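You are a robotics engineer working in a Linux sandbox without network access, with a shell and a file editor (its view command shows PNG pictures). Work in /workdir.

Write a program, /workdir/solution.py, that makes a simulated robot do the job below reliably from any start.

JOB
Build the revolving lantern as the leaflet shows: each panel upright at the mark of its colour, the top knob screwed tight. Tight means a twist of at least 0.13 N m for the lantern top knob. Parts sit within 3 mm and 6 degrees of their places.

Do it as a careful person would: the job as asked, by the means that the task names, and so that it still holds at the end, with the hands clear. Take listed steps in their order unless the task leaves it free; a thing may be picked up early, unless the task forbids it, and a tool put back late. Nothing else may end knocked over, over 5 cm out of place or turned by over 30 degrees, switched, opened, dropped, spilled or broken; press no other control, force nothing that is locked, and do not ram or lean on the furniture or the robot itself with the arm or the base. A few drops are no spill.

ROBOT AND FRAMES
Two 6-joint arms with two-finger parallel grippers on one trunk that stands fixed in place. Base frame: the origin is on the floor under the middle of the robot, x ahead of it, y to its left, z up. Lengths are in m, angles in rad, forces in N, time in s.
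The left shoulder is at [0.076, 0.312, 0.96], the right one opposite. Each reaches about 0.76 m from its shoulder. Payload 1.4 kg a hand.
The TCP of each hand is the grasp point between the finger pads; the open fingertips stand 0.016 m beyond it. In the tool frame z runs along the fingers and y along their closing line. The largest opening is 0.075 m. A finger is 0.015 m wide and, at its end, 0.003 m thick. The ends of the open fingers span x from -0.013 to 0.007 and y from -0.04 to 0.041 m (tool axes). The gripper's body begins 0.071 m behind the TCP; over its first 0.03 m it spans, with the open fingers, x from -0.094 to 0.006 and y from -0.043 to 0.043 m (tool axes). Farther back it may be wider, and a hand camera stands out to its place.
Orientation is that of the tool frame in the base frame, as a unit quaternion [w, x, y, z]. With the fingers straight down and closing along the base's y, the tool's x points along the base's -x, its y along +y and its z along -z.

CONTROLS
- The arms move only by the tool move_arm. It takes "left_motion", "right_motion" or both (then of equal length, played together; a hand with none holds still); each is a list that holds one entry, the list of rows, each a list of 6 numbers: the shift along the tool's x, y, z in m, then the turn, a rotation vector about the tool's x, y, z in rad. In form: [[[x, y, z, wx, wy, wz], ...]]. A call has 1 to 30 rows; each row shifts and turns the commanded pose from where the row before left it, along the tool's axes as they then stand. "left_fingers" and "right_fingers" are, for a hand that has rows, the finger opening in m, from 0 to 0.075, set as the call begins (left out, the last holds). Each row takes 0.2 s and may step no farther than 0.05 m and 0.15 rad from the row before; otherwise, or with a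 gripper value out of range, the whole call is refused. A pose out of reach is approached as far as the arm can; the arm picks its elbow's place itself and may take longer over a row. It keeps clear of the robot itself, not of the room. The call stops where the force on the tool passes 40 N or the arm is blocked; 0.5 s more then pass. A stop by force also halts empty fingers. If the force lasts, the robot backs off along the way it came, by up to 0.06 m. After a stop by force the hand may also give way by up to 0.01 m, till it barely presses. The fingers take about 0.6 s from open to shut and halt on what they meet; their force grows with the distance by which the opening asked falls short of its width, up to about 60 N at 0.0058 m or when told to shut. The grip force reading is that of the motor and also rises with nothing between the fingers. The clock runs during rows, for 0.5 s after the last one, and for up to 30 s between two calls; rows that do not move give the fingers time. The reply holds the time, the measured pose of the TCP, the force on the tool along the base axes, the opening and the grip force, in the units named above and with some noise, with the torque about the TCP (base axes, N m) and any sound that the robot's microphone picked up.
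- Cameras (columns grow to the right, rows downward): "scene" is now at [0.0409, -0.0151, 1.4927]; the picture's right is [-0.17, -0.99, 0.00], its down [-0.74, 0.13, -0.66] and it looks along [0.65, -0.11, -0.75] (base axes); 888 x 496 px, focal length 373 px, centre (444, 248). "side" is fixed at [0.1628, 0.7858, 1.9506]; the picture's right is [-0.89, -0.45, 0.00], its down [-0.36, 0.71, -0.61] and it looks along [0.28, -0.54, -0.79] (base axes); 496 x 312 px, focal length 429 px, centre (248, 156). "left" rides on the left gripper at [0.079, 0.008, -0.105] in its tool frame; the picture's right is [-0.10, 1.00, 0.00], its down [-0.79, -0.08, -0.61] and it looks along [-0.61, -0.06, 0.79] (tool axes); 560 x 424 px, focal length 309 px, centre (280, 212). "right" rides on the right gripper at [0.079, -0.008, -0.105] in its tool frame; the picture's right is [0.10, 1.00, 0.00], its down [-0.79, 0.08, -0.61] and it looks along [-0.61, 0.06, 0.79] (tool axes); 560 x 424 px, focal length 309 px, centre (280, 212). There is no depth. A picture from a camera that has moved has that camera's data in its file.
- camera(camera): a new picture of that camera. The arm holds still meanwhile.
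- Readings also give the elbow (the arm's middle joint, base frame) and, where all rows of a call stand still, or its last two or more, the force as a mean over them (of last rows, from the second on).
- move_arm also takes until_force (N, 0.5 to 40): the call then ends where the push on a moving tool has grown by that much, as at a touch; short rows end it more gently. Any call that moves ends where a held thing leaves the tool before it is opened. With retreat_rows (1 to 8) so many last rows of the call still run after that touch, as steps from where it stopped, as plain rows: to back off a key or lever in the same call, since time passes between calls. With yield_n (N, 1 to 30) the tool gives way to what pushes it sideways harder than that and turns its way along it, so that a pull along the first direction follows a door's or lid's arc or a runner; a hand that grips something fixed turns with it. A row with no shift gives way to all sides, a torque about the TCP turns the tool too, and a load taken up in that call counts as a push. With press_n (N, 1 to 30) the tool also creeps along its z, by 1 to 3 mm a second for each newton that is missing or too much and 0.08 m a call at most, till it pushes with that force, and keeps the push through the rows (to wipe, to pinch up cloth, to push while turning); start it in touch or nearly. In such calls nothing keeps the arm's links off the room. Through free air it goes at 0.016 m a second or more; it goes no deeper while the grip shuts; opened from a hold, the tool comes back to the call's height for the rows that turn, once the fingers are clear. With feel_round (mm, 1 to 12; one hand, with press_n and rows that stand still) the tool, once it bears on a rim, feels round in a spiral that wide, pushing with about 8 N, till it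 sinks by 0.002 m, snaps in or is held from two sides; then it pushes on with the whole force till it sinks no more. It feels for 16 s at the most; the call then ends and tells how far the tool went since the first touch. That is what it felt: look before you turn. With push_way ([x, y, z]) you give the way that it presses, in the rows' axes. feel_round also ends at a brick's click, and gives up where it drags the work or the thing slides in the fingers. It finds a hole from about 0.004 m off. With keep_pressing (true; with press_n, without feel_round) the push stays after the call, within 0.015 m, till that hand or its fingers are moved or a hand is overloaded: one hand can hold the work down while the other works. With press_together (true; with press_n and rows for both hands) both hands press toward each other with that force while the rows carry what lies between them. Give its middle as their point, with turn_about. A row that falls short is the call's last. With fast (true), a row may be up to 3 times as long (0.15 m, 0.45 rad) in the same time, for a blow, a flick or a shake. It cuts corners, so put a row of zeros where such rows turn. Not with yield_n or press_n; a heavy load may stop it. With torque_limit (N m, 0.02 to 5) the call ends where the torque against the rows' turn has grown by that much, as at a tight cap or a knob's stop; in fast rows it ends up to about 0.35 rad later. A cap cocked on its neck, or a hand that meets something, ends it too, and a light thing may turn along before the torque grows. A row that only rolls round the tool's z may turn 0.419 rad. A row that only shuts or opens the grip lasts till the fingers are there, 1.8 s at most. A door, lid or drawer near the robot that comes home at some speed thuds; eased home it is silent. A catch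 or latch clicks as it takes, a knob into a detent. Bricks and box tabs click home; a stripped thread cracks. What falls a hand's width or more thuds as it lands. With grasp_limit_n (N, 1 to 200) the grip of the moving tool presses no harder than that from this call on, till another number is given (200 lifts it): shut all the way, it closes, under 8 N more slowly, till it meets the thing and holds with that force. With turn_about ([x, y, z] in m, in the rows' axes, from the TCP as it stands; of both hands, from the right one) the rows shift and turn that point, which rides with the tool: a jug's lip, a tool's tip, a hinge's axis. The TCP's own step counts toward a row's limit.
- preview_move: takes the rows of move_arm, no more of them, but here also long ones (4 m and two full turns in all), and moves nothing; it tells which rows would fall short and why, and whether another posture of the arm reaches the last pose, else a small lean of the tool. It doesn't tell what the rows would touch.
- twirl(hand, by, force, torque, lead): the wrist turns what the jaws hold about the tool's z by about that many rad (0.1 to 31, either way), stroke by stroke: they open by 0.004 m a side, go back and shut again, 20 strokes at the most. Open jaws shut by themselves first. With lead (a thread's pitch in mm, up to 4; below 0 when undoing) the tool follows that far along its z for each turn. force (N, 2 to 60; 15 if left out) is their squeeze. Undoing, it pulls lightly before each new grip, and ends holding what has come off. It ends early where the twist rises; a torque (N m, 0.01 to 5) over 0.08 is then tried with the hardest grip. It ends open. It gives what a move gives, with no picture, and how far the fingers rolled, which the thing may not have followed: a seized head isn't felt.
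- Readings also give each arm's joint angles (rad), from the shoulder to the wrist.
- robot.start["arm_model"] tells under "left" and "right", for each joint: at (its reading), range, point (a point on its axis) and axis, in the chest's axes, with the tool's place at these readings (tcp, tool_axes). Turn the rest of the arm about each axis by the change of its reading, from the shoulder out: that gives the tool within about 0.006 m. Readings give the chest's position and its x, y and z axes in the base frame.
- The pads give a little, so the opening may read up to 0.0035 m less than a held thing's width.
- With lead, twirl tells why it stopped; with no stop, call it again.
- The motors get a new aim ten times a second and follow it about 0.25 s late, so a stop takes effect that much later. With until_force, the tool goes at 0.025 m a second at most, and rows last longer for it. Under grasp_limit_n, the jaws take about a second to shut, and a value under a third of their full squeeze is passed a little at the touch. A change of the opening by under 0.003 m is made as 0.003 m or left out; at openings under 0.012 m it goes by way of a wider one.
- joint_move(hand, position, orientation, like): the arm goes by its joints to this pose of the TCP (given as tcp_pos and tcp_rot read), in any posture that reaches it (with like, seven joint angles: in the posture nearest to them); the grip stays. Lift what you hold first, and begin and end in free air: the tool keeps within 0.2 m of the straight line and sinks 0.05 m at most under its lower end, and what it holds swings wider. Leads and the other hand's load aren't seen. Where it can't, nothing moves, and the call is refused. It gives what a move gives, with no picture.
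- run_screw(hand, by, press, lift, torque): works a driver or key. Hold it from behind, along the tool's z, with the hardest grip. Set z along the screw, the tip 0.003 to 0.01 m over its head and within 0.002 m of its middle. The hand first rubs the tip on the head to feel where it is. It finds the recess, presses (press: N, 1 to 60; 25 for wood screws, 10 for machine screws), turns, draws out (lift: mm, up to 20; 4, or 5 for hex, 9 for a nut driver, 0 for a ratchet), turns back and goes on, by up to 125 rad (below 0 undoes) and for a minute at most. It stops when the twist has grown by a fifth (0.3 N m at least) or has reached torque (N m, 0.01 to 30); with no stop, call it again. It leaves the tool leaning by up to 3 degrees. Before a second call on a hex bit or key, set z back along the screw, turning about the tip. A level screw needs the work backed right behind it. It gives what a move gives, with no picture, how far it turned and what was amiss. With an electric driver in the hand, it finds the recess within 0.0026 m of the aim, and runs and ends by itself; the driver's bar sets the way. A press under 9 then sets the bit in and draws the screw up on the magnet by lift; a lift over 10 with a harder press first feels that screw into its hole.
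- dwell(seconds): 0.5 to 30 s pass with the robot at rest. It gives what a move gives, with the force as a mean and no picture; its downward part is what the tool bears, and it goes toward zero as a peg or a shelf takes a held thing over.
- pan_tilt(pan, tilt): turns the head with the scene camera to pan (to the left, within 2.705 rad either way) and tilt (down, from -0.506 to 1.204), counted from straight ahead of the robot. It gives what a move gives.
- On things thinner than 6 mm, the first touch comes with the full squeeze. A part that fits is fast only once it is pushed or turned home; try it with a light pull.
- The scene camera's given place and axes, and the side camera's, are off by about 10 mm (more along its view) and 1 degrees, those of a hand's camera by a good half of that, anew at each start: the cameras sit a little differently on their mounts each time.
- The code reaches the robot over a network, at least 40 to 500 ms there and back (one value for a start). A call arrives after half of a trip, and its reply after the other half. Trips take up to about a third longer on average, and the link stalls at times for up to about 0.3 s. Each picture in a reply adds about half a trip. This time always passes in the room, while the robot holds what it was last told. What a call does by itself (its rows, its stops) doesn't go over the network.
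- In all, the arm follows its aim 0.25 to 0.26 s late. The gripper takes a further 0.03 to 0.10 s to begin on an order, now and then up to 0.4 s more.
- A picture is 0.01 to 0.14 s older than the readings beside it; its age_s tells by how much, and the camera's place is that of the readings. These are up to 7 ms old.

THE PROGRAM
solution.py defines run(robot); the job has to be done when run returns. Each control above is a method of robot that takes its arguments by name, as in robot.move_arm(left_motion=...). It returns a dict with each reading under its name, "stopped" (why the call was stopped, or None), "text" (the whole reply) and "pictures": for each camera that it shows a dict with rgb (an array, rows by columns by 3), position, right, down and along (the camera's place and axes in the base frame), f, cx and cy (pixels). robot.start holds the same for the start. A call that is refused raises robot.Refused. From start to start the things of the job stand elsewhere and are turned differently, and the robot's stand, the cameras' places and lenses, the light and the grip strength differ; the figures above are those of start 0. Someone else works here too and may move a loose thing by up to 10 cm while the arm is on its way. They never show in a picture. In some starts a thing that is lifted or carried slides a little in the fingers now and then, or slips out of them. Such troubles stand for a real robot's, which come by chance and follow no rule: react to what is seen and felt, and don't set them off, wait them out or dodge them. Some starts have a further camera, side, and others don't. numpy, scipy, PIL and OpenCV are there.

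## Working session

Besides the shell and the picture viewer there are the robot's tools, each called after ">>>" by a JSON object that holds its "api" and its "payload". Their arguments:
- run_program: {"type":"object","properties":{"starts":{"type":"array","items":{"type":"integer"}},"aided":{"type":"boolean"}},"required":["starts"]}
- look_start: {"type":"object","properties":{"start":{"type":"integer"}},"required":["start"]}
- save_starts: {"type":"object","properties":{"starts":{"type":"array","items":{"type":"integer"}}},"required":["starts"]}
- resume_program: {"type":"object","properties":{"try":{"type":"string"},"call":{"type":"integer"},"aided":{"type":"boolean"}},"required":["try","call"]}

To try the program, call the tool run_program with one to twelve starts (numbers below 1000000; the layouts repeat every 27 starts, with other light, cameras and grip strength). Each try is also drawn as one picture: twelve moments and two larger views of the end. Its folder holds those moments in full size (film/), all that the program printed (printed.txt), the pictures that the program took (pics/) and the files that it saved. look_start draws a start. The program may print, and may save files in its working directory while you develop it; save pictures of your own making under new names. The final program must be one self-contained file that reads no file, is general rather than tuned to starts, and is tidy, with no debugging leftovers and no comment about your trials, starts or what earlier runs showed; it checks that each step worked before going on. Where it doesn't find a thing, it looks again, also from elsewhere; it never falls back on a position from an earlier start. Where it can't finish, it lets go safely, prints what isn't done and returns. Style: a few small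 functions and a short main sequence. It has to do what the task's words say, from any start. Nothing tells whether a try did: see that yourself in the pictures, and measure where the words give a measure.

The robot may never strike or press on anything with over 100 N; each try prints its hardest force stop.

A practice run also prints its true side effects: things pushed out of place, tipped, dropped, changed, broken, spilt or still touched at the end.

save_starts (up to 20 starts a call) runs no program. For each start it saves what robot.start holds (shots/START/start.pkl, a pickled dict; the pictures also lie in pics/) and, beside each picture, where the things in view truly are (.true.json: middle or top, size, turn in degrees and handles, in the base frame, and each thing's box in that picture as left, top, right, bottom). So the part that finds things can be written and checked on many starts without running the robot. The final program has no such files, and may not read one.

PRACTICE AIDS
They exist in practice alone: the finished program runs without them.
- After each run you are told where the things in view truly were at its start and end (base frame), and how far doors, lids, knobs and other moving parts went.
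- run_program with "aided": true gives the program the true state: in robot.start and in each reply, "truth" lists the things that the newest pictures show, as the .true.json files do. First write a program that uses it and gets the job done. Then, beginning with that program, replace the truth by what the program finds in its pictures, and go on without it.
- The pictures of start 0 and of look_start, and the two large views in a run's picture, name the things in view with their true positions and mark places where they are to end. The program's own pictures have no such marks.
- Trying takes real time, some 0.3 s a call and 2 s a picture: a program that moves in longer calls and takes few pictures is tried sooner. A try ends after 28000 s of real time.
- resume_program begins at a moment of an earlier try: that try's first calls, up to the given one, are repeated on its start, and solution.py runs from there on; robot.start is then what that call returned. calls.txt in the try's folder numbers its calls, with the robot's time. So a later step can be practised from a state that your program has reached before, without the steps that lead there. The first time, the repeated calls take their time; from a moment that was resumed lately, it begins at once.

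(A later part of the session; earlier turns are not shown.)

```bash
cd /workdir; cat src/p7_handling.py
```

```text
# ---------------------------------------------------------------- taking and putting

# How a part is held: at which points (the best first), how wide it is there, how far beyond the TCP the point lies
# (all in mm), along which lines the fingers may close, and with what force.
Grip = namedtuple("Grip", "points width depth lines force")
ROUND = rz(degrees(0, 360, 15))[:, :, 1]
GRIPS = {
    "base": Grip([(0, 0, 168), (0, 0, 179)], 5.8, 6, ROUND, 200),
    "light": Grip([(0, 0, 14)], 30, 11, ROUND, 25),
    "drum": Grip([(0, 0, 63.5)], 15.8, 9, ROUND, 30),
    "post": Grip([(0, 0, z) for z in (117, 105, 127)], 18, 2, ROUND[::6], 200),
    "panel": Grip([(x, 0, 111) for x in (0, -15, 15, -30, 30)], 4.1, 3, ROUND[::12], 200),
    "roof": Grip([(0, 0, 20)], 23.8, 9, ROUND, 200),
    "knob": Grip([(0, 0, 10)], 25.2, 10, ROUND, 200),
    "tip": Grip([(0, 0, 144)], 30, 11, ROUND[::12], 10),
}
ANY_WAY_ROUND = Grip([(0, 0, 13)], 29, 10, rx(np.add.outer(degrees(0, 360, 90), degrees(-15, 16, 15)).ravel())[:, :, 1], 200)
BACK = frame(p=(0, 0, -0.05))
Plan = namedtuple("Plan", "arm part grip grasp goal lift drop")


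def grasps(part, grip):
    """Poses of the tool, in the part's frame, with the closing line level and the fingers at various slants; their ranks."""
    T = part.pose
    lines = grip.lines @ T[:3, :3].T
    R = rz(heading(lines[np.abs(lines[:, 2]) < 0.2]) - np.pi / 2)[:, None] @ ry(np.pi - degrees(-50, 76, 5))
    points = apply(T, np.array(grip.points) * MM)
    poses = inverse(T) @ frame(R, points[:, None, None] - R[..., 2] * grip.depth * MM)
    return poses.reshape(-1, 4, 4), np.indices(poses.shape[:3])[0].ravel()


def stations(T, rise):
    """The tool's poses at a place, on the way back along the fingers and on the way straight up."""
    return np.stack([T, T @ frame(p=BACK[:3, 3] / 2), T @ BACK, shifted(T, rise / 2 * UP), shifted(T, rise * UP)], -3)


def slant(T):
    """How far the fingers are from pointing straight down."""
    return np.pi - lean(T)


def options(cell, part, grip, goals, lift, drop, suits=None):
    """The arms, grasps and goals for a part that are in reach, the easiest first."""
    holders, found = [arm for arm in cell.arms if arm.held is part], []
    held, rank = (inverse(part.local)[None], np.zeros(1)) if holders else grasps(part, grip)
    for arm in holders or [arm for arm in cell.arms if not arm.held]:
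        leeway = np.ones(1) if holders else arm.leeway(stations(part.pose @ held, lift)).min(-1)
        near = np.flatnonzero(leeway > 0.01)
        if len(near) and len(goals):
            put = goals[:, None] @ held[near]
            leeway = np.minimum(leeway[near], arm.leeway(stations(put, drop)).min(-1))
            cost = 0.15 / (np.clip(leeway, 0, 0.5) + 0.1) + 0.3 * slant(put) + 0.06 * rank[near]
            good = (leeway > 0.01) & (suits(arm, put) if suits else True)
            found += [(cost[i, j], arm, held[near[j]], goals[i]) for i, j in np.argwhere(good)]
    return [option[1:] for option in sorted(found, key=lambda option: option[0])]


def plan_move(cell, part, goals, lift, drop, suits=None, grip=None):
    """A way to take the part and put it at one of the goals that is in reach and clear of things, or None."""
    grip = grip or GRIPS[kind(part)]
    width, known = grip.width * MM, {}
    carried = [body for arm in cell.arms for body in arm.hand.family()]
    others = cKDTree(skin([body for body in cell.apart_from(part) if body not in carried]))
    own = cKDTree(skin(part.family()))

    def room(arm, T, rise, opening, obstacles, slack):
        key = arm, opening, obstacles, (T.round(3) + 0.0).tobytes()
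        if key not in known:
            arm.spread_fingers(opening)
            q = joints(arm.root, stations(T, rise))
            known[key] = arm.clearance(q[:1], obstacles, 0.01, slack, False)[0]
            if known[key] >= 0.006:
                known[key] = arm.clearance(q[:5 if rise else 3], obstacles, 0.01, slack, False).min()
            arm.spread_fingers(arm.width)
        return known[key]

    def can_take(arm, T, margin):
        return (room(arm, T, 0, width + 0.022, others, 0.004) >= margin
                and room(arm, T, 0, width + 0.022, own, 0.008) >= margin)

    reachable = options(cell, part, grip, goals, lift, drop, suits)
    for margin in (0.01, 0.006):
        for arm, grasp, goal in reachable:
            if ((arm.held or can_take(arm, part.pose @ grasp, margin))
                    and room(arm, goal @ grasp, drop, width + 0.008, others, 0.005) >= margin):
                return Plan(arm, part, grip, grasp, goal, lift, drop)
    return None


def reach_for(cell, plan):
    """Look at the part from close by and, if it is where the plan has it, put the open fingers round it."""
    arm, part = plan.arm, plan.part
    cell.make_room(arm)
    planned, thing = part.pose @ plan.grasp, part.parent or part
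    cell.travel(arm, planned @ BACK, fingers=plan.grip.width * MM + 0.022, rest=1)
    view = cell.view(arm)
    seen = cell.refit(view, thing)
    change = gap(planned, part.pose @ plan.grasp)
    print(" reach", part.name, arm.name, "tilt", round(slant(planned) / DEG), "change", show(change), round(cell.share, 2))  # dev
    debug(cell, view, f"reach {part.name}")  # dev
    if not seen or norm(change[:3]) > 0.018 or norm(change[3:]) > 12 * DEG:
        find_again(cell, thing)
        raise Trouble(f"the {part.name} is not where it was")
    arm.line(part.pose @ plan.grasp @ frame(p=(0, 0, -0.025)))
    arm.settle(part.pose @ plan.grasp, 1.5 * MM, planned[:3, 2])


def pick(cell, plan):
    """Take the part and lift it."""
    arm, part, grip = plan.arm, plan.part, plan.grip
    reach_for(cell, plan)
    arm.set_fingers(0, grip.force)
    if not max(0.4 * grip.width, grip.width - 8) < arm.width / MM < 1.1 * grip.width + 2:
        let_go(arm, 0.022)
        raise Lost(part, "was not between the fingers")
    arm.take(part)
    part.local = shifted(inverse(plan.grasp), (part.local @ plan.grasp)[:3, 3] * [1, 0, 1])
    arm.line(shifted(arm.pose, (plan.lift + 0.003) * UP), 0.008)


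def let_go(arm, extra=0.008, parent=None):
    """Open the fingers and draw the hand back along them."""
    arm.give(parent)
    arm.set_fingers(arm.width + extra + 0.002)
    arm.line(arm.pose @ BACK)


def set_down(cell, plan):
    """Carry the held part to its goal on the table, and see how it has come to rest."""
    arm, at = plan.arm, plan.goal @ inverse(plan.part.local)
    cell.travel(arm, shifted(at, plan.drop * UP))
    arm.settle(shifted(at, 0.005 * UP), 2 * MM)
    arm.line(shifted(at, -0.003 * UP), 0.004)
    let_go(arm, 0.012)
    find_again(cell, plan.part)


# ---------------------------------------------------------------- fitting a part to the lantern

LEANS = turn(np.array([(a, b, 0) for a in (0, -1, 1) for b in (0, -1, 1)]) * 3.5 * DEG)


def put_at(things, poses):
    for thing, pose in zip(things, poses):
        thing.pose = pose


def posts_of(base):
    return [part for part in base.children if kind(part) == "post"]


def leaning(base):
    return [post for post in posts_of(base) if lean(post.local) > 2.2 * DEG]


def see_posts(cell, views):
    """Fit the lantern's posts to the views: each stands upright, or leans as far as its hole lets it."""
    for post in posts_of(cell.things["base"]):
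        before, tries = post.local, []
        for n, R in enumerate(LEANS):
            post.local = frame(R, before[:3, 3])
            spread = 1.5 if n else 0.4
            match = fit(views, [Play([post], post.pose, (0.01, 0.01, 0.01, spread, spread, 1))], cell.world(), (8, 4, 2))
            tries.append((match.share(post) - (0.09 if n else 0), post.local))
            if n == 0 and (match.share(post) > 0.85 or match.count(post) < 40):
                break
        post.local = frame(max(tries, key=lambda item: item[0])[1][:3, :3], before[:3, 3])
        if post not in leaning(post.parent):
            post.local = frame(p=before[:3, 3])


class Fitting:
    """One hand leads a part down onto its seat in the lantern while the other hand's camera watches."""

    def __init__(self, cell, plan):
        self.cell, self.arm, self.part, self.base = cell, plan.arm, plan.part, cell.things["base"]
        self.watcher, = (arm for arm in cell.arms if arm is not plan.arm)
        self.seat, self.top, self.watching = inverse(self.base.pose) @ plan.goal, plan.drop, None

    def tool(self, height, aside=(0, 0)):
        """The tool's pose that holds the part so high over its seat."""
        return self.base.pose @ self.seat @ frame(p=(*aside, height)) @ inverse(self.part.local)

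    def miss(self):
        return gap(self.base.pose @ self.seat, self.part.pose)

    def watch(self, height):
        """Bring the watcher to where it sees the part's foot at this height, across the other camera's line of sight."""
        cell, watcher, at = self.cell, self.watcher, self.tool(height)
        foot, corners = at @ self.part.local, self.part.shape.corners
        swept = [self.arm.skin_at(T) for T in stations(self.tool(0), self.top)]
        poses = cell.vantages(watcher, foot[:3, 3], 0.22, 0.4, 0.035, *swept)
        if not len(poses):
            raise Trouble("there is no place to watch from")
        eyes = (poses @ watcher.mount)[:, :3, 3] - foot[:3, 3]
        hand = [Body("hand", body.shape, at @ body.local) for body in self.arm.fingers + self.arm.knuckles]
        apart = heading(eyes) - heading((at @ self.arm.mount)[:3, 3] - foot[:3, 3])
        cost = (3 if kind(self.part) == "panel" else 1.2) * np.cos(apart) ** 2 + 0.8 * unit(eyes)[:, 2] ** 2
        cost += 4 * norm(eyes) + 0.15 * norm(joints(watcher.root, poses) - watcher.q)
        cost -= 2 * unhidden(eyes + foot[:3, 3], apply(foot, corners[corners[:, 2] < 3 * MM]), cell.apart_from(self.part) + hand)
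        cell.travel(watcher, poses[cost.argmin()], 0.025, fingers=0.075, rest=1)
        view, before = cell.view(watcher), self.base.middle
        debug(cell, view, "watch")  # dev
        if not cell.refit(view, self.base) or norm(self.base.middle - before) > 0.025:
            find_again(cell, self.base)
            raise Trouble("the lantern is not where it was")
        self.watching = view.pose

    def fit_views(self, views):
        """Fit the lantern and the part to both views, from other guesses too if the first fits ill."""
        things, tries = [self.base, self.part, views[1]], []
        first = [thing.pose for thing in things]
        for reaches, swing in (NEAR, 0), (WIDE, 0), (NEAR, 6), (NEAR, -6):
            put_at(things, first)
            pivot = self.arm.pose if self.arm.held else self.part.pose
            self.part.pose = pivot @ frame(ry(swing * DEG)) @ inverse(pivot) @ self.part.pose
            plays = [Play([self.base, views[1]], frame(p=self.base.middle), (6, 6, 3, 0.5, 0.5, 1)),
                     on_table(self.base, (2, 2, 0.5, 0.2, 0.2, 1.5)),
                     Play([self.part], pivot, (3, 1, 3, 2, 3, 2) if self.arm.held else (2, 2, 4, 2, 2, 2))]
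            match = fit(views, plays, self.cell.world(), reaches)
            score = match.share(self.part) + match.share(*self.base.family()) - 0.04 * bool(tries)
            tries.append((score, match, [thing.pose for thing in things]))
            if match.share(self.part) > 0.82 and match.share(*self.base.family()) > 0.65:
                break
        _, match, poses = max(tries, key=lambda item: item[0])
        put_at(things, poses)
        return match

    def sight(self):
        """See with both cameras where the lantern stands and how the part lies; tell how much of the part is seen."""
        views = [self.cell.view(self.arm), self.cell.view(self.watcher)]
        views[1].pose = self.watching
        before = self.part.local, self.base.pose  # dev
        match = self.fit_views(views)
        self.watching = views[1].pose
        see_posts(self.cell, views)
        print("  sight", round(match.share(*self.base.family()), 2), round(match.share(self.part), 2), "slid", show(gap(inverse(before[0]), inverse(self.part.local))), "base", show(gap(before[1], self.base.pose))[:3], "miss", show(self.miss()), [float(round(lean(b.local) / DEG, 1)) for b in leaning(self.base)])  # dev
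        debug(self.cell, views, f"sight {self.part.name}")  # dev
        if match.share(*self.base.family()) < 0.4:
            raise Trouble("the lantern is not where it was")
        if self.arm.held and leaning(self.base):
            raise Trouble("a post leans")
        return match.share(self.part)

    def align(self, height):
        for _ in range(4):
            self.arm.settle(self.tool(height), 1.5 * MM, tries=2)
            if self.sight() < 0.3:
                raise Trouble(f"the {self.part.name} is not to be seen in the fingers")
            if norm(self.miss()[:2]) < 2 * MM and norm(self.miss()[3:]) < 1.2 * DEG:
                return

    def poke(self, height, aside):
        """Feel down past the rim at this height, and stop as soon as the part is pushed aside. True if it got past."""
        self.arm.settle(self.tool(height + 4 * MM, aside), 0.8 * MM, tries=5)
        start, through = self.miss(), max(height - 4.5 * MM, 2.6 * MM)
        for depth in (1, 3.5, 6, 8.5):
            self.arm.line(self.tool(height - depth * MM, aside), 0.003)
            miss = self.miss()
            if miss[2] < through or norm(miss[:2] - start[:2]) > 2.5 * MM:
                break
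        print("  poke", round(height * 1e3), show(start)[:3], depth, show(miss))  # dev
        return miss[2] < through

    def enter(self, height):
        """Get the part past the rim at this height; where it lands on the rim, lift it and try a little aside."""
        for n in range(8):
            if n % 2 == 0:
                self.align(height + 7 * MM)
            if self.poke(height, 0.35 * MM * np.sqrt(n) * rz(2.4 * n)[:2, 0]):
                return
        raise Trouble(f"the {self.part.name} does not go in")

    def wiggle(self, height):
        """Press toward this height while circling, which frees a part that has wedged."""
        self.arm.follow([self.tool(height, 2 * MM * R[:2, 0]) for R in rz(degrees(0, 361, 60))] + [self.tool(height)], 0.005)

    def lower(self, height):
        """Lead the part down in short steps, as long as it follows."""
        step = 0.008
        while self.miss()[2] > height + 3 * MM:
            top = self.miss()[2]
            aim = max(top - step, height - 3 * MM)
            self.arm.line(self.tool(aim), 0.005)
            step = min(1.5 * step, 0.02)
            if self.miss()[2] > max((top + aim) / 2, height + 3 * MM):
                self.wiggle(self.miss()[2] - 0.008)
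                print("  wiggled", round(aim * 1e3), show(self.miss()))  # dev
                step = 0.008
                if self.miss()[2] > top - 2.5 * MM:
                    return

    def lead_in(self, rims):
        """Bring the held part over the lantern and down past its rims onto its seat; failing that, back up."""
        self.watch(rims[0])
        self.cell.travel(self.arm, self.tool(self.top), 0.012)
        try:
            self.sight()
            if self.top > rims[0] + 0.03:
                self.align(self.top - 0.012)
            for rim in rims:
                self.enter(rim)
            if rims[-1] > 0.05:
                self.lower(rims[-1] - 0.025)
                self.sight()
            self.lower(0)
            if self.miss()[2] > 4 * MM:
                self.sight()
                self.lower(0)
            print("  down", show(self.miss()))  # dev
            if self.miss()[2] > 6 * MM:
                raise Trouble(f"the {self.part.name} sticks")
        except Trouble:
            self.arm.line(shifted(self.arm.pose, max(self.top - self.miss()[2], 0) * UP), 0.008)
            raise

    def release(self):
        """Let go of the part, and check that it sits on its seat."""
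        self.arm.line(self.tool(self.miss()[2] - 0.005), 0.005)
        let_go(self.arm, parent=self.base)
        self.part.local = self.seat @ frame(p=max(self.miss()[2], 0) * UP)
        seen, miss = self.sight(), self.miss()
        if seen < 0.35 or norm(miss[:2]) > 3 * MM or miss[2] > 3.5 * MM or norm(miss[3:5]) > 5 * DEG:
            raise Lost(self.part, "does not sit right")
        if kind(self.part) != "post" or self.part not in leaning(self.base):
            self.part.local = self.seat
```

```bash
cd /workdir; cat src/p8_job.py; cat dev/lib.py dev/harness.py dev/go.py dev/tile.py dev/ed.py
```

```text
# ---------------------------------------------------------------- making things ready for a step

# A step of the leaflet: the part, its seats on the base (all alike), how far it is lifted from where it rests,
# how high over its seat it is clear of the lantern, and at which heights it meets a rim on its way down.
Step = namedtuple("Step", "name seats lift clear rims")
SPIN, QUARTERS = rz(degrees(0, 360, 15)), rz(degrees(0, 360, 90))
BEST_SPOT, BEST_HEADING = np.array([0.36, -0.02]), -5 * DEG


def free_poses(cell, thing, poses, margin):
    """Those of the poses at which the thing is on the table and clear of all else."""
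    carried = [body for arm in cell.arms for body in arm.hand.family()]
    others = cKDTree(skin([body for body in cell.apart_from(thing) if body not in carried]))
    points = apply(inverse(thing.pose), skin(thing.family()))
    points = points[np.unique(np.round(points / 0.008), axis=0, return_index=True)[1]]
    inset = np.clip(np.ptp(points[:, :2], axis=0).max() / 2, 0.035, 0.06)
    return (T for T in poses if apply(T, thing.shape.middle)[0] > cell.table_edge + inset
            and np.isinf(others.query(apply(T, points), distance_upper_bound=margin)[0]).all())


def way_between(A, B, lift):
    """Poses on the straight way from A to B, so much higher."""
    d = gap(A, B)
    return shifted(A @ nudge(np.linspace(0, 1, int(norm(d[:3]) / 0.01 + norm(d[3:]) / 0.15) + 2)[:, None] * d), lift * UP)


def carry_holder(cell, holder, plan):
    """Take a holder by the plan's part, move it straight to the goal and see where it has got to."""
    arm, handle, local = plan.arm, plan.part, inverse(holder.pose) @ plan.part.pose
    level = (plan.goal @ plan.grasp)[2, 3] - 0.003
    try:
        pick(cell, plan)
        arm.line(shifted(plan.goal @ plan.grasp, plan.lift * UP), 0.01)
    finally:
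        if arm.held:
            arm.line(shifted(arm.pose, (level - arm.pose[2, 3]) * UP), 0.005, rest=1)
            let_go(arm, 0.02)
        if handle is not holder and not handle.parent:
            holder.pose = handle.pose @ inverse(local)
            handle.attach(holder)
        holder.pose = resting(holder.shape, upright(holder.pose)[:3, :3], holder.middle)
    find_again(cell, holder)


def shift_holder(cell, holder, handles, poses, lifts):
    """Move a holder, by one of the handles, to the first of the poses that it can get to. False if there is none."""
    for pose in itertools.islice(free_poses(cell, holder, poses, 0.012), 40):
        ways = {lift: way_between(holder.pose, pose, lift)[1:] for lift in lifts}
        lifts_free = [lift for lift, way in ways.items() if len(list(free_poses(cell, holder, way, 0.006))) == len(way)]
        for lift, handle in itertools.product(lifts_free[:1], handles):
            plan = plan_move(cell, handle, (pose @ inverse(holder.pose) @ handle.pose)[None], lift, lift)
            if plan:
                print("shift", holder.name, "by", handle.name, show(gap(holder.pose, pose)), lift)  # dev
                carry_holder(cell, holder, plan)
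                return True
    return False


def awkwardness(cell, T):
    """How ill a pose of the lantern suits the arms."""
    reach = np.min([norm(T[..., :2, 3] - arm.root[:2]) for arm in cell.arms], axis=0)
    askew = np.abs(wrap(heading(T[..., :3, 0]) - BEST_HEADING, np.pi / 2))
    return 0.5 * norm(T[..., :2, 3] - BEST_SPOT) + 0.25 * askew + 3 * np.maximum(reach - 0.385, 0)


def place_lantern(cell, gain=0.05):
    """Move the lantern by its rod to where the hands get at it from all sides, if that is better by so much."""
    base = cell.things["base"]
    now = heading(base.pose[:3, 0])
    spots = np.mgrid[0.3:0.5:0.01, -0.16:0.2:0.015, TABLE:1].reshape(3, -1).T
    poses = frame(rz(now - wrap(now - BEST_HEADING, np.pi / 2) + np.array([0, -8, 8]) * DEG)[:, None], spots).reshape(-1, 4, 4)
    cost = awkwardness(cell, poses)
    order = [i for i in np.argsort(cost) if cost[i] < awkwardness(cell, base.pose) - gain]
    return shift_holder(cell, base, [base], poses[order], (0.01, 0.045))


def straighten_posts(cell):
    """Pinch the top of each leaning post toward where it should be, which lets it fall upright again."""
    base = cell.things["base"]
    for post in leaning(base):
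        R = max(QUARTERS, key=lambda R: R[:, 1] @ post.local[:3, 2])
        across = R[:, 0] * (R[:, 0] @ post.local[:3, 2]) * 0.144
        tip = Body("tip", post.shape, frame(R, post.local[:3, 3] + across), base)
        try:
            plan = plan_move(cell, tip, tip.pose[None], 0, 0)
            if not plan:
                raise Trouble("a leaning post is out of reach")
            reach_for(cell, plan)
        finally:
            base.children.remove(tip)
        plan.arm.set_fingers(0.016, plan.grip.force)
        let_go(plan.arm, 0.02)
        post.local = frame(p=post.local[:3, 3])


def rests(cell, part, arm):
    """Free spots for the part on the table, near the arm and out of the lantern's way."""
    spots = np.mgrid[0.3:0.54:0.03, -0.5:0.51:0.04].reshape(2, -1).T
    spots = spots[np.minimum(norm(spots - cell.things["base"].middle[:2]), norm(spots - BEST_SPOT)) > 0.18]
    spots = spots[np.abs(norm(spots - arm.root[:2]) - 0.36) < 0.1]
    room = cKDTree(skin(cell.apart_from(part))[:, :2]).query(spots)[0]
    spots = spots[np.argsort(0.1 * norm(spots - BEST_SPOT) - np.minimum(room, 0.12))]
    free = free_poses(cell, part, [resting(part.shape, np.eye(3), spot) for spot in spots], 0.025)
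    return [T[:2, 3] for T in itertools.islice(free, 14)]


def regrasp(cell, part):
    """Put a part down where it is easier to take: standing if it can be stood up, else with its top toward the robot."""
    ways = [(rz(degrees(-90, 91, 15)) @ ry(-np.pi / 2), None)]
    if kind(part) in ("light", "drum", "roof", "knob"):
        ways[:0] = (SPIN[::2], None), (SPIN[::2] @ ry(-20 * DEG), None)
    if kind(part) == "knob":
        ways += (ways[-1][0], ANY_WAY_ROUND), (LYING, None), (LYING, ANY_WAY_ROUND)
    spot = cell.things["base"].middle[:2] if norm(cell.things["base"].middle[:2] - BEST_SPOT) < 0.12 else BEST_SPOT
    areas = [rests(cell, part, arm) for arm in sorted(cell.arms, key=lambda arm: norm(arm.root[:2] - spot))]
    for (turns, grip), spots in itertools.product(ways, areas):
        goals = np.array([resting(part.shape, R, spot) for spot in spots for R in turns])
        plan = plan_move(cell, part, goals, 0.02, 0.025, grip=grip)
        if plan:
            print("regrasp", part.name, plan.arm.name, round(slant(part.pose @ plan.grasp) / DEG), round(slant(plan.goal @ plan.grasp) / DEG), "lean", round(lean(plan.goal) / DEG), plan.goal[:2, 3].round(2), bool(grip))  # dev
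            if not plan.arm.held:
                pick(cell, plan)
            set_down(cell, plan)
            return True
    return False


def stand_knob(cell):
    """Stand the knob up while the lantern is low and not yet in the way, since it has to be taken from straight above."""
    knob = cell.things["knob"]
    return lean(knob.pose) > 30 * DEG and regrasp(cell, knob)


def fetch_rack(cell):
    """Draw the rack a little nearer, by one of its panels, if the farthest panel is out of reach."""
    rack = cell.things["rack"]
    panels, before = sorted(rack.children, key=lambda panel: panel.middle[0]), rack.pose
    if not panels or len(options(cell, panels[-1], GRIPS["panel"], panels[-1].pose[None], 0.03, 0)) >= 20:
        return False
    way = unit((cell.nearest_arm(panels[-1]).root - panels[-1].middle) * [1, 1, 0])
    poses = [shifted(before, far * R @ way) for far in np.arange(0.04 - cell.rack_drawn, 0.009, -0.01)
             for R in rz(np.array([0, -20, 20, -40, 40]) * DEG)]
    moved = shift_holder(cell, rack, panels[:-1], poses, (0,))
    cell.rack_drawn += norm((rack.pose - before)[:2, 3])
    return moved


def shows_in(cell, part, holder, local, spread):
    """Whether a close look shows the part about at this place in a holder; if so, it is noted to be there."""
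    part.attach(holder)
    for view in itertools.islice(close_views(cell, part, 0.6), 2):
        part.local = local
        cell.refit(view, holder)
        match = fit([view], [Play([part], part.pose, spread)], cell.world(), NEAR)
        print(" shows in", part.name, holder.name, round(match.share(part), 2), round(match.count(part)), show(gap(local, part.local)))  # dev
        debug(cell, view, f"shows in {part.name}")  # dev
        if match.share(part) > 0.55 and match.count(part) > 12:
            return True
    return False


def recover(cell, step):
    """Find a lost part: in the lantern, in the block that it came from, or somewhere on the table."""
    part, base = cell.things[step.name], cell.things["base"]
    last, (holder, home) = part.pose, cell.homes[part]
    seat = min(step.seats, key=lambda T: norm(gap(base.pose @ T, last)[3:]))
    if norm((base.pose @ seat - last)[:2, 3]) < 0.03 and shows_in(cell, part, base, seat, (1, 1, 8, 2, 2, 2)):
        return
    if holder and shows_in(cell, part, holder, home, (1, 1, 4, 2, 2, 2)):
        return
    part.attach(None)
    part.pose = resting(part.shape, last[:3, :3], apply(last, part.shape.middle))
    find_again(cell, part)


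def make_ready(cell):
    """Look the table over, and put things where the next steps need them."""
    for step in leaflet():
        if cell.things[step.name] in cell.lost:
            recover(cell, step)
            cell.lost.remove(cell.things[step.name])
    look_over(cell)
    straighten_posts(cell)
    for _ in range(6):
        if any(arm.held for arm in cell.arms) or not (fetch_rack(cell) or stand_knob(cell) or place_lantern(cell)):
            return


# ---------------------------------------------------------------- the job

def leaflet():
    """The steps in their order."""
    yield Step("light", frame(SPIN, (0, -0.026, 0.018)), 0.02, 0.005, [0.004])
    yield Step("drum", frame(SPIN, (0, 0, 0.062)), 0.02, 0.118, [0.064])
    for k, R in enumerate(QUARTERS):
        yield Step(f"post {k + 1}", frame(QUARTERS, R @ (0.056, 0.056, 0.010)), 0.02, 0.012, [0.011])
    for colour in ("green", "yellow", "blue", "red"):
        seats = frame(QUARTERS[MARKS[colour]]) @ frame(QUARTERS[1::2], (0.056, 0, 0.0235))
        yield Step(colour, seats, 0.026, 0.135, [0.1345, 0.1195])
    yield Step("roof", frame(QUARTERS, (0, 0, 0.144)), 0.02, 0.036, [0.035, 0.014])
    yield Step("knob", frame(SPIN, (0, 0, 0.174)), 0.02, 0.008, [0.0055])


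def sits(cell, step):
    """Whether the step's part is known to sit on its seat."""
    part = cell.things[step.name]
    miss = gap(min(step.seats, key=lambda T: norm(gap(T, part.local)[3:])), part.local)
    return part.parent is cell.things["base"] and norm(miss[:3]) < 3 * MM and norm(miss[3:5]) < 4 * DEG


def for_twirling(cell):
    """The test whether poses of an arm's tool suit the screwing: it needs the nearer arm, straight from above."""
    return lambda arm, poses: (slant(poses) < 2 * DEG) & (arm is cell.nearest_arm(cell.things["base"]))


def try_step(cell, step):
    part, base = cell.things[step.name], cell.things["base"]
    make_ready(cell)
    if sits(cell, step):
        return True
    lift = step.clear + 0.01 if part.parent is base else step.lift
    plan = plan_move(cell, part, base.pose @ step.seats, lift, step.clear + 0.02)
    if not plan:
        if not regrasp(cell, part):
            raise Trouble(f"the {part.name} is out of reach")
        return False
    if not plan.arm.held:
        pick(cell, plan)
    fitting = Fitting(cell, plan)
    fitting.lead_in(step.rims)
    fitting.release()
    return True


def persist(cell, action, *details, tries=8):
    """Repeat an action till it tells that it is done, as long as there are tries left."""
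    for _ in range(tries):
        try:
            if action(cell, *details) is not False:
                return True
        except Trouble as trouble:
            print(f"Trying again: {trouble}.")
            if isinstance(trouble, Lost):
                cell.lost.append(trouble.part)
    return False
import glob,sys,pickle,json,time
def debug(*a): pass
def show(d): return (d*np.repeat([1e3,1/DEG],3)).round(1)
for _f in sorted(glob.glob('/workdir/src/p*.py')): exec(compile(open(_f).read(),_f,'exec'))
from sheet import sheet
np.set_printoptions(precision=4,suppress=True,linewidth=170)
def draw(view,bodies,others=[],S=1,flip=True,box=None,creases=True):
    im=cv2.resize(view.image.astype(np.uint8),None,fx=S,fy=S,interpolation=cv2.INTER_CUBIC)
    for b in bodies:
        o=Outline(view,[b],[x for x in bodies+others if x is not b],creases)
        for p in o.pixels:
            x,y=(p*S).astype(int);im[y:y+2,x:x+2]=(255,0,255)
    if box is not None:
        x,y,w=[int(v*S) for v in box];im=im[max(y,0):y+w,max(x,0):x+w]
    return np.ascontiguousarray(im[::-1,::-1] if flip else im)
PAL=np.array([(90,160,160),(200,30,30),(170,130,70),(110,60,40),(255,160,0),(255,255,255),(255,255,0),(0,200,0),(0,0,255),(60,60,60),(255,0,255)],np.uint8)
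def classes(view,flip=True):
    im=PAL[view.looks.argmax(0)];return np.ascontiguousarray(im[::-1,::-1] if flip else im)
NAMES={'lantern base':'base','battery tea light':'light','paper fish drum':'drum','grooved post':'post','carp panel':'red','moon panel':'yellow','lotus panel':'green','boat panel':'blue','lantern roof':'roof','lantern top knob':'knob','slotted block':'rack','post block':'stand'}
def truth_bodies(s):
    T={}
    for f in glob.glob(f'/workdir/shots/{s%27}/pics/*.true.json')+glob.glob(f'/workdir/shots/{s%27+27}/pics/*.true.json'):
        for t in json.load(open(f))['things']: T[(t['name'],tuple(t['centre']))]=t
    out=[]
    for (n,c),t in sorted(T.items()):
        R=rz(t['yaw']*DEG);n=NAMES[n]
        if n=='knob': R=R@ry(-np.pi/2)
        out.append(Body(n,SHAPES[n],frame(R,np.array(c)-R@SHAPES[n].middle)))
    return out
"""dev only: checkpoints, overlays, truth"""
import lib,os
from lib import *
from spy import Spy
def debug(cell,views,label):
    r=cell.robot
    for view in (views if isinstance(views,list) else [views]):
        n=len(r.shots);r.shots.append(label)
        os.makedirs('v',exist_ok=True)
        pickle.dump(dict(label=f'{n} {label} call {r.n}',jpg=cv2.imencode('.png',view.image.astype(np.uint8))[1],f=view.f,pose=view.pose,tint=view.table_tint,truth=r.truth,bodies=[(b.name,b.pose,b.parent.name if b.parent else None) for b in cell.things.values()],arms=[(a.q,a.width,a.mount) for a in cell.arms]),open(f'v/{n:03d}.pkl','wb'))
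        open('views.txt','a').write(f'{n} {label} call {r.n}\n')
lib.debug=debug
def wrap_robot(robot):
    r=Spy(robot);r.shots=[];return r
def save(cell,tag):
    r=cell.robot
    for o in [cell]+cell.arms: o.robot=None
    pickle.dump(cell,open(f'ck_{tag}.pkl','wb'))
    for o in [cell]+cell.arms: o.robot=r
    print(f'== {tag}: call {r.n}, {r.t:.0f} s, cpu {time.process_time():.0f}')
    open('ck.txt','a').write(f'{tag} {r.n}\n')
def load(robot,run,tag):
    cell=pickle.load(open(f'/workdir/runs/{run}/ck_{tag}.pkl','rb'))
    robot.n=int(dict(l.rsplit(' ',1) for l in open(f'/workdir/runs/{run}/ck.txt'))[tag])
    for o in [cell]+cell.arms: o.robot=robot
    for b in cell.things.values():
        k=b.name.split()[0]
        if k in SHAPES: b.shape=SHAPES[k]
    return cell
def truth(cell,*names):
    base=[t for t in cell.robot.truth or [] if t['name']=='lantern base']
    for t in cell.robot.truth or []:
        if NAMES.get(t['name']) in names and base:
            d=(np.array(t['centre'])-base[0]['centre'])@rz(base[0]['yaw']*DEG)*1e3
            if norm(d[:2])<130: print('  TRUE',NAMES[t['name']],d[:2].round() if t is not base[0] else t['centre'],t['yaw']-base[0]['yaw']*(t is not base[0]),t.get('tilt'),(np.array(t.get('foot_top_z'))*1e3-740).round())
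"""dev only: run the steps from a checkpoint on"""
from harness import *
def go(robot,run=None,tag=None,until=None,tries=6):
    robot=wrap_robot(robot)
    if run: c=load(robot,run,tag)
    else:
        c=Cell(robot);raise_arms(c)
        if not persist(c,survey,tries=3): print('FAILED survey');return
        save(c,'survey')
    steps=list(leaflet());names=[s.name for s in steps]
    for step in steps[names.index(tag)+1 if tag in names else 0:]:
        ok=persist(c,try_step,step,tries=tries)
        truth(c,'base',*([kind(c.things[step.name]),step.name] if step.name not in ('post 1','post 2','post 3') else []))
        if not ok: print('FAILED',step.name);return
        save(c,step.name)
        if step.name==until: break
    return c
"""python3 tile.py RUN START|- n,n,n [x,y,w]: the program's views with the model drawn in"""
from lib import *
def tile(ims,cols=3,w=600,out='/tmp/a.jpg'):
    ims=[cv2.imread(f) if isinstance(f,str) else f for f in ims]
    ims=[cv2.resize(i,(w,int(i.shape[0]*w/i.shape[1])),interpolation=cv2.INTER_AREA) for i in ims]
    h=max(i.shape[0] for i in ims);ims=[np.pad(i,((0,h-i.shape[0]),(0,0),(0,0))) for i in ims]
    while len(ims)%cols: ims.append(ims[0]*0)
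    cv2.imwrite(out,np.vstack([np.hstack(ims[i:i+cols]) for i in range(0,len(ims),cols)]),[1,90])
def rundir(run,s='-'): return glob.glob(f'/workdir/runs/{int(run):03d}_start'+(s if s!='-' else '*'))[0]
def scene(d,n):
    from mock import cell_for
    k=pickle.load(open(f'{d}/v/{int(n):03d}.pkl','rb'));rgb=cv2.imdecode(k['jpg'],1)
    v=View(dict(rgb=rgb,f=k['f'],cx=rgb.shape[1]/2,cy=rgb.shape[0]/2),k['pose'],k['tint'])
    c=cell_for(0);c.things={n:Body(n,SHAPES[n.split()[0]],T) for n,T,p in k['bodies'] if n.split()[0] in SHAPES}
    for a,(q,w,m) in zip(c.arms,k['arms']): a.width=w;a.mount=m;a.stand_at(chain(a.root,q)[-1])
    for n,T,p in k['bodies']:
        if p in c.things: c.things[n].attach(c.things[p])
    return k,v,c
if __name__=='__main__':
    d=rundir(*sys.argv[1:3]);ims=[]
    for n in sys.argv[3].split(','):
        k,v,c=scene(d,n);S=2;box=None
        if len(sys.argv)>4:
            name,w=sys.argv[4].split(',')[:2];w=int(w);S=max(2,round(600/w));z=float((sys.argv[4].split(',')+[0])[2])
            p=v.project(apply(c.things[name].pose,np.array([0,0,z*MM])));box=(*np.clip(p-w/2,0,v.size-w),w)
        im=draw(v,list(c.things.values()),[b for a in c.arms for b in a.bodies()],S=S,flip=v.size[0]<600,box=box)[...,::-1].copy()
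        cv2.putText(im,k['label'],(5,25),0,0.8,(0,255,255),2);ims.append(im)
    cols=min(len(ims),3) if len(ims)!=4 else 2
    tile(ims,cols,min({1:1120,2:800,3:600}[cols],ims[0].shape[1]))
def sub(p,*pairs):
    s=open(p).read()
    for a,b in pairs:
        assert a in s,(p,a)
        s=s.replace(a,b)
    open(p,'w').write(s)
def between(p,a,b,new):
    s=open(p).read();i=s.index(a);j=s.index(b,i) if b else len(s)
    open(p,'w').write(s[:i]+new+s[j:])
P={int(f[5]):f for f in sorted(__import__('glob').glob('src/p*.py'))}
```

```bash
cd /workdir; grep -B12 -A70 "^twirl" runs/028_start35/printed.txt | cut -c1-330; tail -5 runs/028_start35/calls.txt | cut -c1-300; ls runs/028_start35
```

```text
  sight 0.89 0.63 slid [-0.4  0.1  0.3 -0.2  1.   0.4] base [-0.1  0.8 -0.6] miss [-1.  -0.7 15.2 -1.1  0.7  0.2] []
  sight 0.89 0.59 slid [ 0.3  0.  -0.1  0.7 -1.1  0.3] base [-0.2  0.3 -0.1] miss [ 0.4 -0.5 12.7  1.  -0.6  0.3] []
  poke 6 [-0.1 -0.2  9. ] 3.5 [ 0.4  0.9  1.6  0.   0.  -0. ]
  down [ 0.4  0.9  1.6  0.   0.  -0. ]
  sight 0.88 0.77 slid [-2.2 -1.7  0.6 -0.4  0.7 -0.6] base [-1.   0.2  0.6] miss [ 0.5  0.2 -0.5 -0.4 -0.7  0.6] []
  TRUE base [0.343, -0.042, 0.83] 86.0 0 [  0. 180.]
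  TRUE knob [0. 0.] -98.0 0 [174. 207.]
== knob: call 693, 1242 s, cpu 195
 reach knob right tilt 0 change [-2.  -1.8  0.9  0.3  0.2 -0.1] 0.94
== round: call 699, 1264 s, cpu 195
  TRUE base [0.343, -0.042, 0.83] 86.0 0 [  0. 180.]
  TRUE knob [0. 0.] -98.0 0 [174. 207.]
twirl 1328.0 [ -4.2  -0.5 173.6] roll 2.054 F [1.6, 1.6, 0.6] T [-0.04, -0.04, 0.02] w 0.0749 0.0 | fingers rolled: 0.052; strokes: 3
  TRUE base [0.343, -0.042, 0.83] 86.0 0 [  0. 180.]
  TRUE knob [0. 0.] -98.0 0 [174. 207.]
shut 1329.5 [ -4.6   0.1 174. ] roll 2.053 F [1.2, 0.0, 1.2] T [-0.07, -0.16, 0.01] w 0.023 57.9 | , tilt: [-0.002, 1.0]
back 1332.1 [ -4.3  -3.2 174.7] roll 1.285 F [-1.2, -0.7, 0.0] T [-0.03, -0.33, -0.23] w 0.023 58.1 | , tilt: [-0.002, 1.0]
pressed 1334.3 [ -7.   -0.3 173.2] roll 2.033 F [2.1, 0.9, 6.8] T [-0.25, -0.12, 0.12] w 0.023 57.9 | , tilt: [-0.002, 1.0]
  TRUE base [0.343, -0.044, 0.83] 89.0 0 [  0. 180.]
  TRUE knob [0. 0.] -101.0 0 [174. 207.]
twirl 1405.7 [-10.7   0.2 171.9] roll 2.053 F [0.9, 0.0, 1.0] T [-0.03, -0.01, 0.02] w 0.0749 0.0 | fingers rolled: 0.052; strokes: 3
  TRUE base [0.343, -0.044, 0.83] 89.0 0 [  0. 180.]
  TRUE knob [0. 0.] -102.0 0 [174. 207.]
twirl 1410.3 [-20.5   0.1 170.8] roll 2.053 F [-4.1, -2.4, -1.4] T [0.0, 0.0, 0.06] w 0.0 9.3 | fingers rolled: 0.0; strokes: 0; stopped: the grip shut on nothing
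  TRUE base [0.343, -0.044, 0.83] 89.0 0 [  0. 180.]
  TRUE knob [0. 0.] -86.0 0 [174. 207.]
== twirled: call 710, 1410 s, cpu 196
open 1412.0 [-18.7   1.4 171.8] roll 2.051 F [-0.7, -0.4, -0.2] T [0.0, 0.03, 0.04] w 0.0402 0.1 | , tilt: [-0.002, 1.0]
shut 1413.8 [-19.8   1.  171.6] roll 2.053 F [-0.5, -0.9, -0.5] T [-0.03, 0.04, 0.02] w 0.0 44.4 | , tilt: [-0.002, 1.0]
more 1415.0 [-20.3   0.  171.4] roll 2.056 F [1.0, 1.1, 1.0] T [-0.04, 0.05, 0.03] w 0.0 44.2 | , tilt: [-0.002, 1.0]
more 1416.2 [-20.8  -0.6 171.3] roll 2.054 F [0.0, 0.3, 0.6] T [-0.05, 0.06, -0.04] w 0.0 44.5 | , tilt: [-0.002, 1.0]
more 1417.5 [-21.7  -1.6 171.6] roll 2.054 F [-0.4, 0.0, 0.6] T [-0.02, 0.01, 0.0] w 0.0 44.1 | , tilt: [-0.002, 1.0]
more 1418.7 [-22.6  -2.6 171.7] roll 2.054 F [-1.5, -0.3, -0.3] T [-0.05, -0.02, -0.05] w 0.0 44.5 | , tilt: [-0.002, 1.0]
more 1419.9 [-22.5  -3.3 171.6] roll 2.056 F [1.5, 0.6, 0.5] T [-0.06, 0.0, 0.0] w 0.0 44.4 | , tilt: [-0.002, 1.0]
more 1421.1 [-23.6  -4.3 171.4] roll 2.056 F [0.6, 1.0, 0.0] T [-0.04, 0.01, -0.03] w 0.0 44.2 | , tilt: [-0.002, 1.0]
more 1422.3 [-24.3  -5.2 170.9] roll 2.056 F [1.9, 1.0, 0.4] T [-0.04, 0.01, -0.01] w 0.0 44.3 | , tilt: [-0.002, 1.0]
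  TRUE base [0.343, -0.044, 0.83] 89.0 0 [  0. 180.]
  TRUE knob [0. 0.] -86.0 0 [174. 207.]
more 1423.8 [-24.7  -5.7 170.9] roll 2.056 F [1.4, 0.7, 0.5] T [-0.01, 0.0, -0.01] w 0.0 44.5 | , tilt: [-0.002, 1.0]
more 1425.0 [-25.9  -6.3 171. ] roll 2.056 F [1.2, 2.0, 0.7] T [-0.02, 0.01, -0.04] w 0.0 44.6 | , tilt: [-0.002, 1.0]
more 1426.2 [-26.6  -6.6 171.2] roll 2.058 F [0.0, 0.4, -0.1] T [0.01, 0.0, 0.0] w 0.0 44.0 | , tilt: [-0.002, 1.0]
more 1427.4 [-28.2  -7.7 171.1] roll 2.056 F [-1.7, -0.4, -0.7] T [0.05, 0.0, 0.0] w 0.0 43.9 | , tilt: [-0.002, 1.0]
more 1428.6 [-29.8  -8.9 171.3] roll 2.058 F [5.2, 4.4, 0.8] T [0.06, -0.06, -0.02] w 0.0 44.2 | , tilt: [-0.002, 1.0]
more 1429.8 [-29.9  -9.3 171.1] roll 2.056 F [0.9, 1.4, 0.4] T [0.01, -0.02, 0.0] w 0.0 44.6 | , tilt: [-0.002, 1.0]
more 1431.0 [-30.9 -10.1 171.1] roll 2.058 F [0.3, 1.4, 0.4] T [0.03, -0.02, 0.02] w 0.0 44.6 | , tilt: [-0.002, 1.0]
  TRUE base [0.343, -0.044, 0.83] 89.0 0 [  0. 180.]
  TRUE knob [0. 0.] -86.0 0 [174. 207.]
more 1432.5 [-31.9 -10.9 171. ] roll 2.058 F [0.4, 1.5, 0.5] T [-0.03, -0.01, 0.0] w 0.0 44.4 | , tilt: [-0.002, 1.0]
more 1433.7 [-33.7 -12.2 171.4] roll 2.058 F [0.7, 1.1, -0.3] T [0.01, -0.01, -0.02] w 0.0 44.3 | , tilt: [-0.002, 1.0]
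more 1434.9 [-34.5 -13.  171.6] roll 2.054 F [0.1, 0.5, 0.7] T [0.01, 0.01, -0.02] w 0.0 44.3 | , tilt: [-0.002, 1.0]
more 1436.1 [-35.2 -13.2 171.4] roll 2.053 F [1.2, -0.6, -0.1] T [-0.04, 0.0, -0.02] w 0.0 44.7 | , tilt: [-0.002, 1.0]
more 1437.3 [-36.1 -13.9 171.2] roll 2.054 F [0.3, 0.8, 0.1] T [-0.03, -0.02, -0.01] w 0.0 44.6 | , tilt: [-0.002, 1.0]
more 1438.5 [-37.7 -14.5 171.1] roll 2.053 F [0.9, 0.7, -0.4] T [-0.03, -0.02, -0.03] w 0.0 44.1 | , tilt: [-0.002, 1.0]
more 1439.7 [-38.8 -14.5 171.5] roll 2.056 F [-1.0, 0.3, -0.7] T [-0.04, 0.02, 0.01] w 0.0 44.8 | , tilt: [-0.002, 1.0]
  TRUE base [0.343, -0.044, 0.83] 89.0 0 [  0. 180.]
  TRUE knob [0. 0.] -86.0 0 [174. 207.]
more 1441.2 [-40.6 -16.  171.2] roll 2.056 F [1.9, 1.1, 0.3] T [0.03, -0.01, -0.03] w 0.0 45.0 | , tilt: [-0.002, 1.0]
more pressed 1442.0 [-40.7 -16.6 170.9] roll 2.054 F [2.3, 1.2, 1.1] T [-0.07, -0.04, -0.03] w 0.0 44.7 | , tilt: [-0.002, 1.0]
more pressed 1442.8 [-40.7 -17.  171.1] roll 2.054 F [1.2, 1.4, 2.2] T [-0.07, -0.03, 0.01] w 0.0 44.7 | , tilt: [-0.002, 1.0]
more pressed 1443.6 [-40.8 -17.  170.9] roll 2.054 F [1.3, 0.9, 5.2] T [-0.1, -0.02, -0.03] w 0.0 44.0 | , tilt: [-0.002, 1.0]
more pressed 1444.4 [-40.9 -17.8 170.7] roll 2.053 F [1.6, 1.9, 5.4] T [-0.08, -0.02, -0.02] w 0.0 44.6 | , tilt: [-0.002, 1.0]
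more pressed 1445.2 [-41.  -18.1 170.6] roll 2.049 F [1.1, 1.5, 6.5] T [-0.12, -0.02, -0.02] w 0.0 44.0 | , tilt: [-0.002, 1.0]
more pressed 1446.0 [-41.3 -18.2 170.6] roll 2.049 F [0.3, 1.6, 6.7] T [-0.11, -0.03, -0.02] w 0.0 44.4 | , tilt: [-0.002, 1.0]
more pressed 1446.9 [-41.9 -18.3 170.4] roll 2.046 F [0.4, 0.6, 7.0] T [-0.18, -0.03, -0.06] w 0.0 44.5 | , tilt: [-0.002, 1.0]
more pressed 1447.7 [-42.1 -18.6 170.3] roll 2.047 F [0.5, 0.7, 7.4] T [-0.11, -0.03, -0.01] w 0.0 44.4 | , tilt: [-0.002, 1.0]
  TRUE base [0.343, -0.044, 0.83] 89.0 0 [  0. 180.]
  TRUE knob [0. 0.] -86.0 0 [174. 207.]
open 1449.5 [-41.6  -9.2 172.5] roll 2.042 F [-2.7, -0.1, 8.6] T [0.05, 0.01, 0.01] w 0.0398 0.0 | , tilt: [-0.002, 1.0]
  TRUE base [0.343, -0.044, 0.83] 89.0 0 [  0. 180.]
  TRUE knob [0. 0.] -86.0 0 [174. 207.]
745 1447.7 s move_arm
746 1447.8 s camera
747 1449.5 s move_arm
748 1450.6 s move_arm
749 1450.7 s camera
calls.txt
ck.txt
ck_blue.pkl
ck_drum.pkl
ck_green.pkl
ck_knob.pkl
ck_light.pkl
ck_post 1.pkl
ck_post 2.pkl
ck_post 3.pkl
ck_post 4.pkl
ck_red.pkl
ck_roof.pkl
ck_round.pkl
ck_survey.pkl
ck_twirled.pkl
ck_yellow.pkl
film
film.png
pics
printed.txt
solution.py
v
views.txt
```

```bash
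cd /workdir; awk '/== post 4/{f=1} f' runs/028_start33/printed.txt | cut -c1-200 | head -120
```

```text
== post 4: call 372, 691 s, cpu 100
 [base 0.89/341 3] [stand 0.96/68 5] [rack 0.69/264 5] [roof 0.98/117 3] [knob 0.25/15 0]
 inspect knob True 0.61 [-1.2 -1.   0.5 -0.   0.1 -4. ]
 reach green right tilt 30 change [-4.  -0.2  3.2  4.   0.1 -2. ] 0.91
  sight 0.89 0.92 slid [ 2.1 -0.1  1.2 -4.9 -0.   2.6] base [ 1.6 -2.5 -1. ] miss [ -3.6   8.5 157.3   5.6   0.3  -0.8] []
  sight 0.91 0.92 slid [-0.5  0.1  1.1  0.1  0.   0.1] base [-0.8  0.7  0.6] miss [  1.8  -0.7 141.6   0.   -0.1   0.6] []
  poke 134 [  0.1  -0.7 139.6] 3.5 [  1.1  -0.5 129.9   0.1  -0.1   0. ]
  sight 0.92 0.91 slid [-0.1  0.1  0.2 -0.   0.  -0.1] base [ 0.7  0.2 -0.2] miss [ -0.2  -0.8 127.4   0.    0.   -0. ] []
  poke 120 [ -0.7   0.1 123.8] 6 [  0.3   0.4 113.5   0.1  -0.1  -0.1]
  sight 0.91 0.94 slid [-0.3 -0.1 -0.3 -0.1  0.1  0.1] base [-0.1  0.5 -0.1] miss [-0.6  0.4 94.4  0.3  0.1  0. ] []
  down [ 1.4  0.5  1.2 -0.2 -0.2  0.1]
  sight 0.91 0.83 slid [-0.4 -0.1  0.7  0.3  0.5 -0.1] base [ 2.4 -2.2  1.4] miss [ 0.1  0.3  0.4 -0.3 -0.5  0.1] []
  TRUE base [0.377, -0.061, 0.83] 175.0 0 [  0. 180.]
  TRUE green [-2. 57.] -180.0 0 [ 24. 143.]
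== green: call 427, 776 s, cpu 108
 [base 0.89/352 3] [stand 0.96/68 5] [rack 0.54/214 6] [roof 0.98/117 3] [knob 0.22/14 1]
 inspect knob True 0.66 [ 0.4  1.3 -0.8 -0.1 -0.1 -1.3]
 reach yellow right tilt 30 change [ 1.   1.2  1.   1.8  0.1 -1.5] 0.93
  sight 0.9 0.8 slid [ 0.1 -0.2 -0.3  2.1  0.1 -1.1] base [ 1.3 -7.9 -3.8] miss [  2.2  -3.9 161.1  -2.4  -0.7  -0.3] []
  sight 0.92 0.82 slid [ 0.1  0.   0.  -0.   0.3 -0.1] base [-0.4  0.9 -0. ] miss [ -3.3  -2.8 142.2   0.1  -0.    0.1] []
  sight 0.9 0.86 slid [ 0.1 -0.  -0.3  0.  -0.2  0. ] base [0.1 0.9 0.1] miss [ -0.4   0.7 141.7   0.4  -0.1   0.1] []
  poke 134 [ -0.2   0.2 138.6] 6 [  0.9  -1.2 126.8  -0.4  -0.2   0. ]
  sight 0.91 0.77 slid [-0.2 -1.3  0.   1.1  0.3  1.4] base [ 0.4 -1.3 -0.5] miss [ -1.1  -1.1 128.5  -0.2   0.1   1.6] []
  sight 0.91 0.77 slid [-0.3  0.   0.1 -0.   0.1  0. ] base [-0.   0.1  0.1] miss [ -0.7   0.3 126.5  -0.    0.2   0.3] []
  poke 120 [ -0.1  -0.5 124. ] 1 [ -1.7   1.6 120.3   0.3   0.2  -0.2]
  poke 120 [  0.1  -0.  123.5] 3.5 [ -4.3   4.2 120.    0.7   0.7   0. ]
  sight 0.91 0.77 slid [-0.5 -0.4  0.4  0.2  0.1  0.6] base [ 0.1 -0.1  0.1] miss [  0.7  -0.7 127.1   0.   -0.    0.5] []
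  poke 120 [  0.2  -1.1 123.3] 1 [ -2.6   2.8 120.4   0.4   0.4  -0. ]
  poke 120 [  1.    0.3 123.4] 1 [ -1.4   2.2 120.4   0.4   0.3  -0.1]
  sight 0.92 0.76 slid [-0.5 -0.3  0.   0.1  0.2  0.3] base [ 0.3 -0.1  0.1] miss [ -0.1  -0.4 127.6   0.    0.3   0.4] []
  poke 120 [ -0.4  -0.6 123.4] 3.5 [ -4.3   2.9 119.3   0.6   0.8   0.4]
  poke 120 [  1.7   0.  123.7] 3.5 [  1.9  -1.1 114.5  -0.1  -0.2  -0.1]
  sight 0.84 0.78 slid [ 0.1 -0.1  0.6 -0.   0.4  0.1] base [0.4 0.4 0. ] miss [-0.6  1.3 95.9  0.2  0.3 -0.1] []
  wiggled -3 [ 4.4 -0.8  5.9 -0.  -0.3 -0.5]
  sight 0.56 0.88 slid [-0.1  1.5 -0.8 -1.4 -0.4 -1.3] base [ 0.9  1.9 -0.6] miss [ 3.4  3.   6.   0.3 -0.2 -2.2] [5.3, 3.3]
Trying again: a post leans.
 [base 0.79/330 6] [stand 0.96/68 5] [rack 0.70/166 10] [roof 0.98/117 3] [knob 0.24/14 1]
 inspect knob True 0.71 [ 14.1 -10.1   2.1   0.2   0.3  -0. ]
 reach tip left tilt 30 change [-6.1 -3.2 -1.9 -0.1  0.2 -0.6] 0.69
 reach tip left tilt 20 change [1.3 1.  1.8 0.3 0.1 0.1] 0.84
  sight 0.87 0.85 slid [ 1.3 -1.1  0.2  1.4 -0.4  0.7] base [ 1.6 -7.7 -4.9] miss [  0.2  -2.6 163.1  -1.2  -1.1   0.9] []
  sight 0.87 0.84 slid [-0.5  1.   0.2 -0.4  0.2 -1. ] base [-0.7  1.5  0.3] miss [ -2.4  -1.7 140.7  -0.1   0.   -0.9] []
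  sight 0.88 0.84 slid [-0.1  0.3 -0.  -0.3 -0.  -0.2] base [ 0.2 -0.6 -0.4] miss [ -0.3   1.3 143.2   0.5  -0.1  -0.5] []
  poke 134 [ -0.7  -0.4 138.8] 3.5 [  0.2  -1.2 129.9  -0.3  -0.2   0.1]
  sight 0.87 0.84 slid [ 0.4 -0.3 -0.   0.2 -0.1  0.2] base [-0.1  1.8  0.4] miss [ -0.4  -0.2 124.8  -0.4   0.1   0.1] []
  poke 120 [  0.4   0.  124.5] 6 [ -0.    0.2 114.9  -0.1   0.1   0.1]
  sight 0.8 0.83 slid [-2.9 -0.3  2.1  0.3  0.5  0.8] base [1.  0.5 0.6] miss [ 3.1  1.2 94.9  0.2  0.7  0.5] []
  wiggled -3 [ 4.9 -1.4  6.  -0.  -0.5 -0.4]
  wiggled -2 [ 4.7 -1.7  5.8 -0.1 -0.5 -0.5]
  sight 0.55 0.92 slid [ 1.4  0.5 -2.  -1.2 -0.2 -0.4] base [ 2.1  0.3 -1. ] miss [ 2.4  2.6  5.8  0.7 -0.7 -1.5] [5.1, 3.6]
Trying again: a post leans.
, tilt: [-0.002, 0.998]
Trying again: the left arm stopped: out of reach.
, tilt: [-0.002, 0.998]
Trying again: the left arm stopped: out of reach.
, tilt: [-0.002, 0.998]
Trying again: the left arm stopped: out of reach.
  TRUE base [0.377, -0.062, 0.83] 175.0 0 [  0. 180.]
  TRUE yellow [55.  2.] -92.0 1 [179. 301.]
FAILED yellow
```

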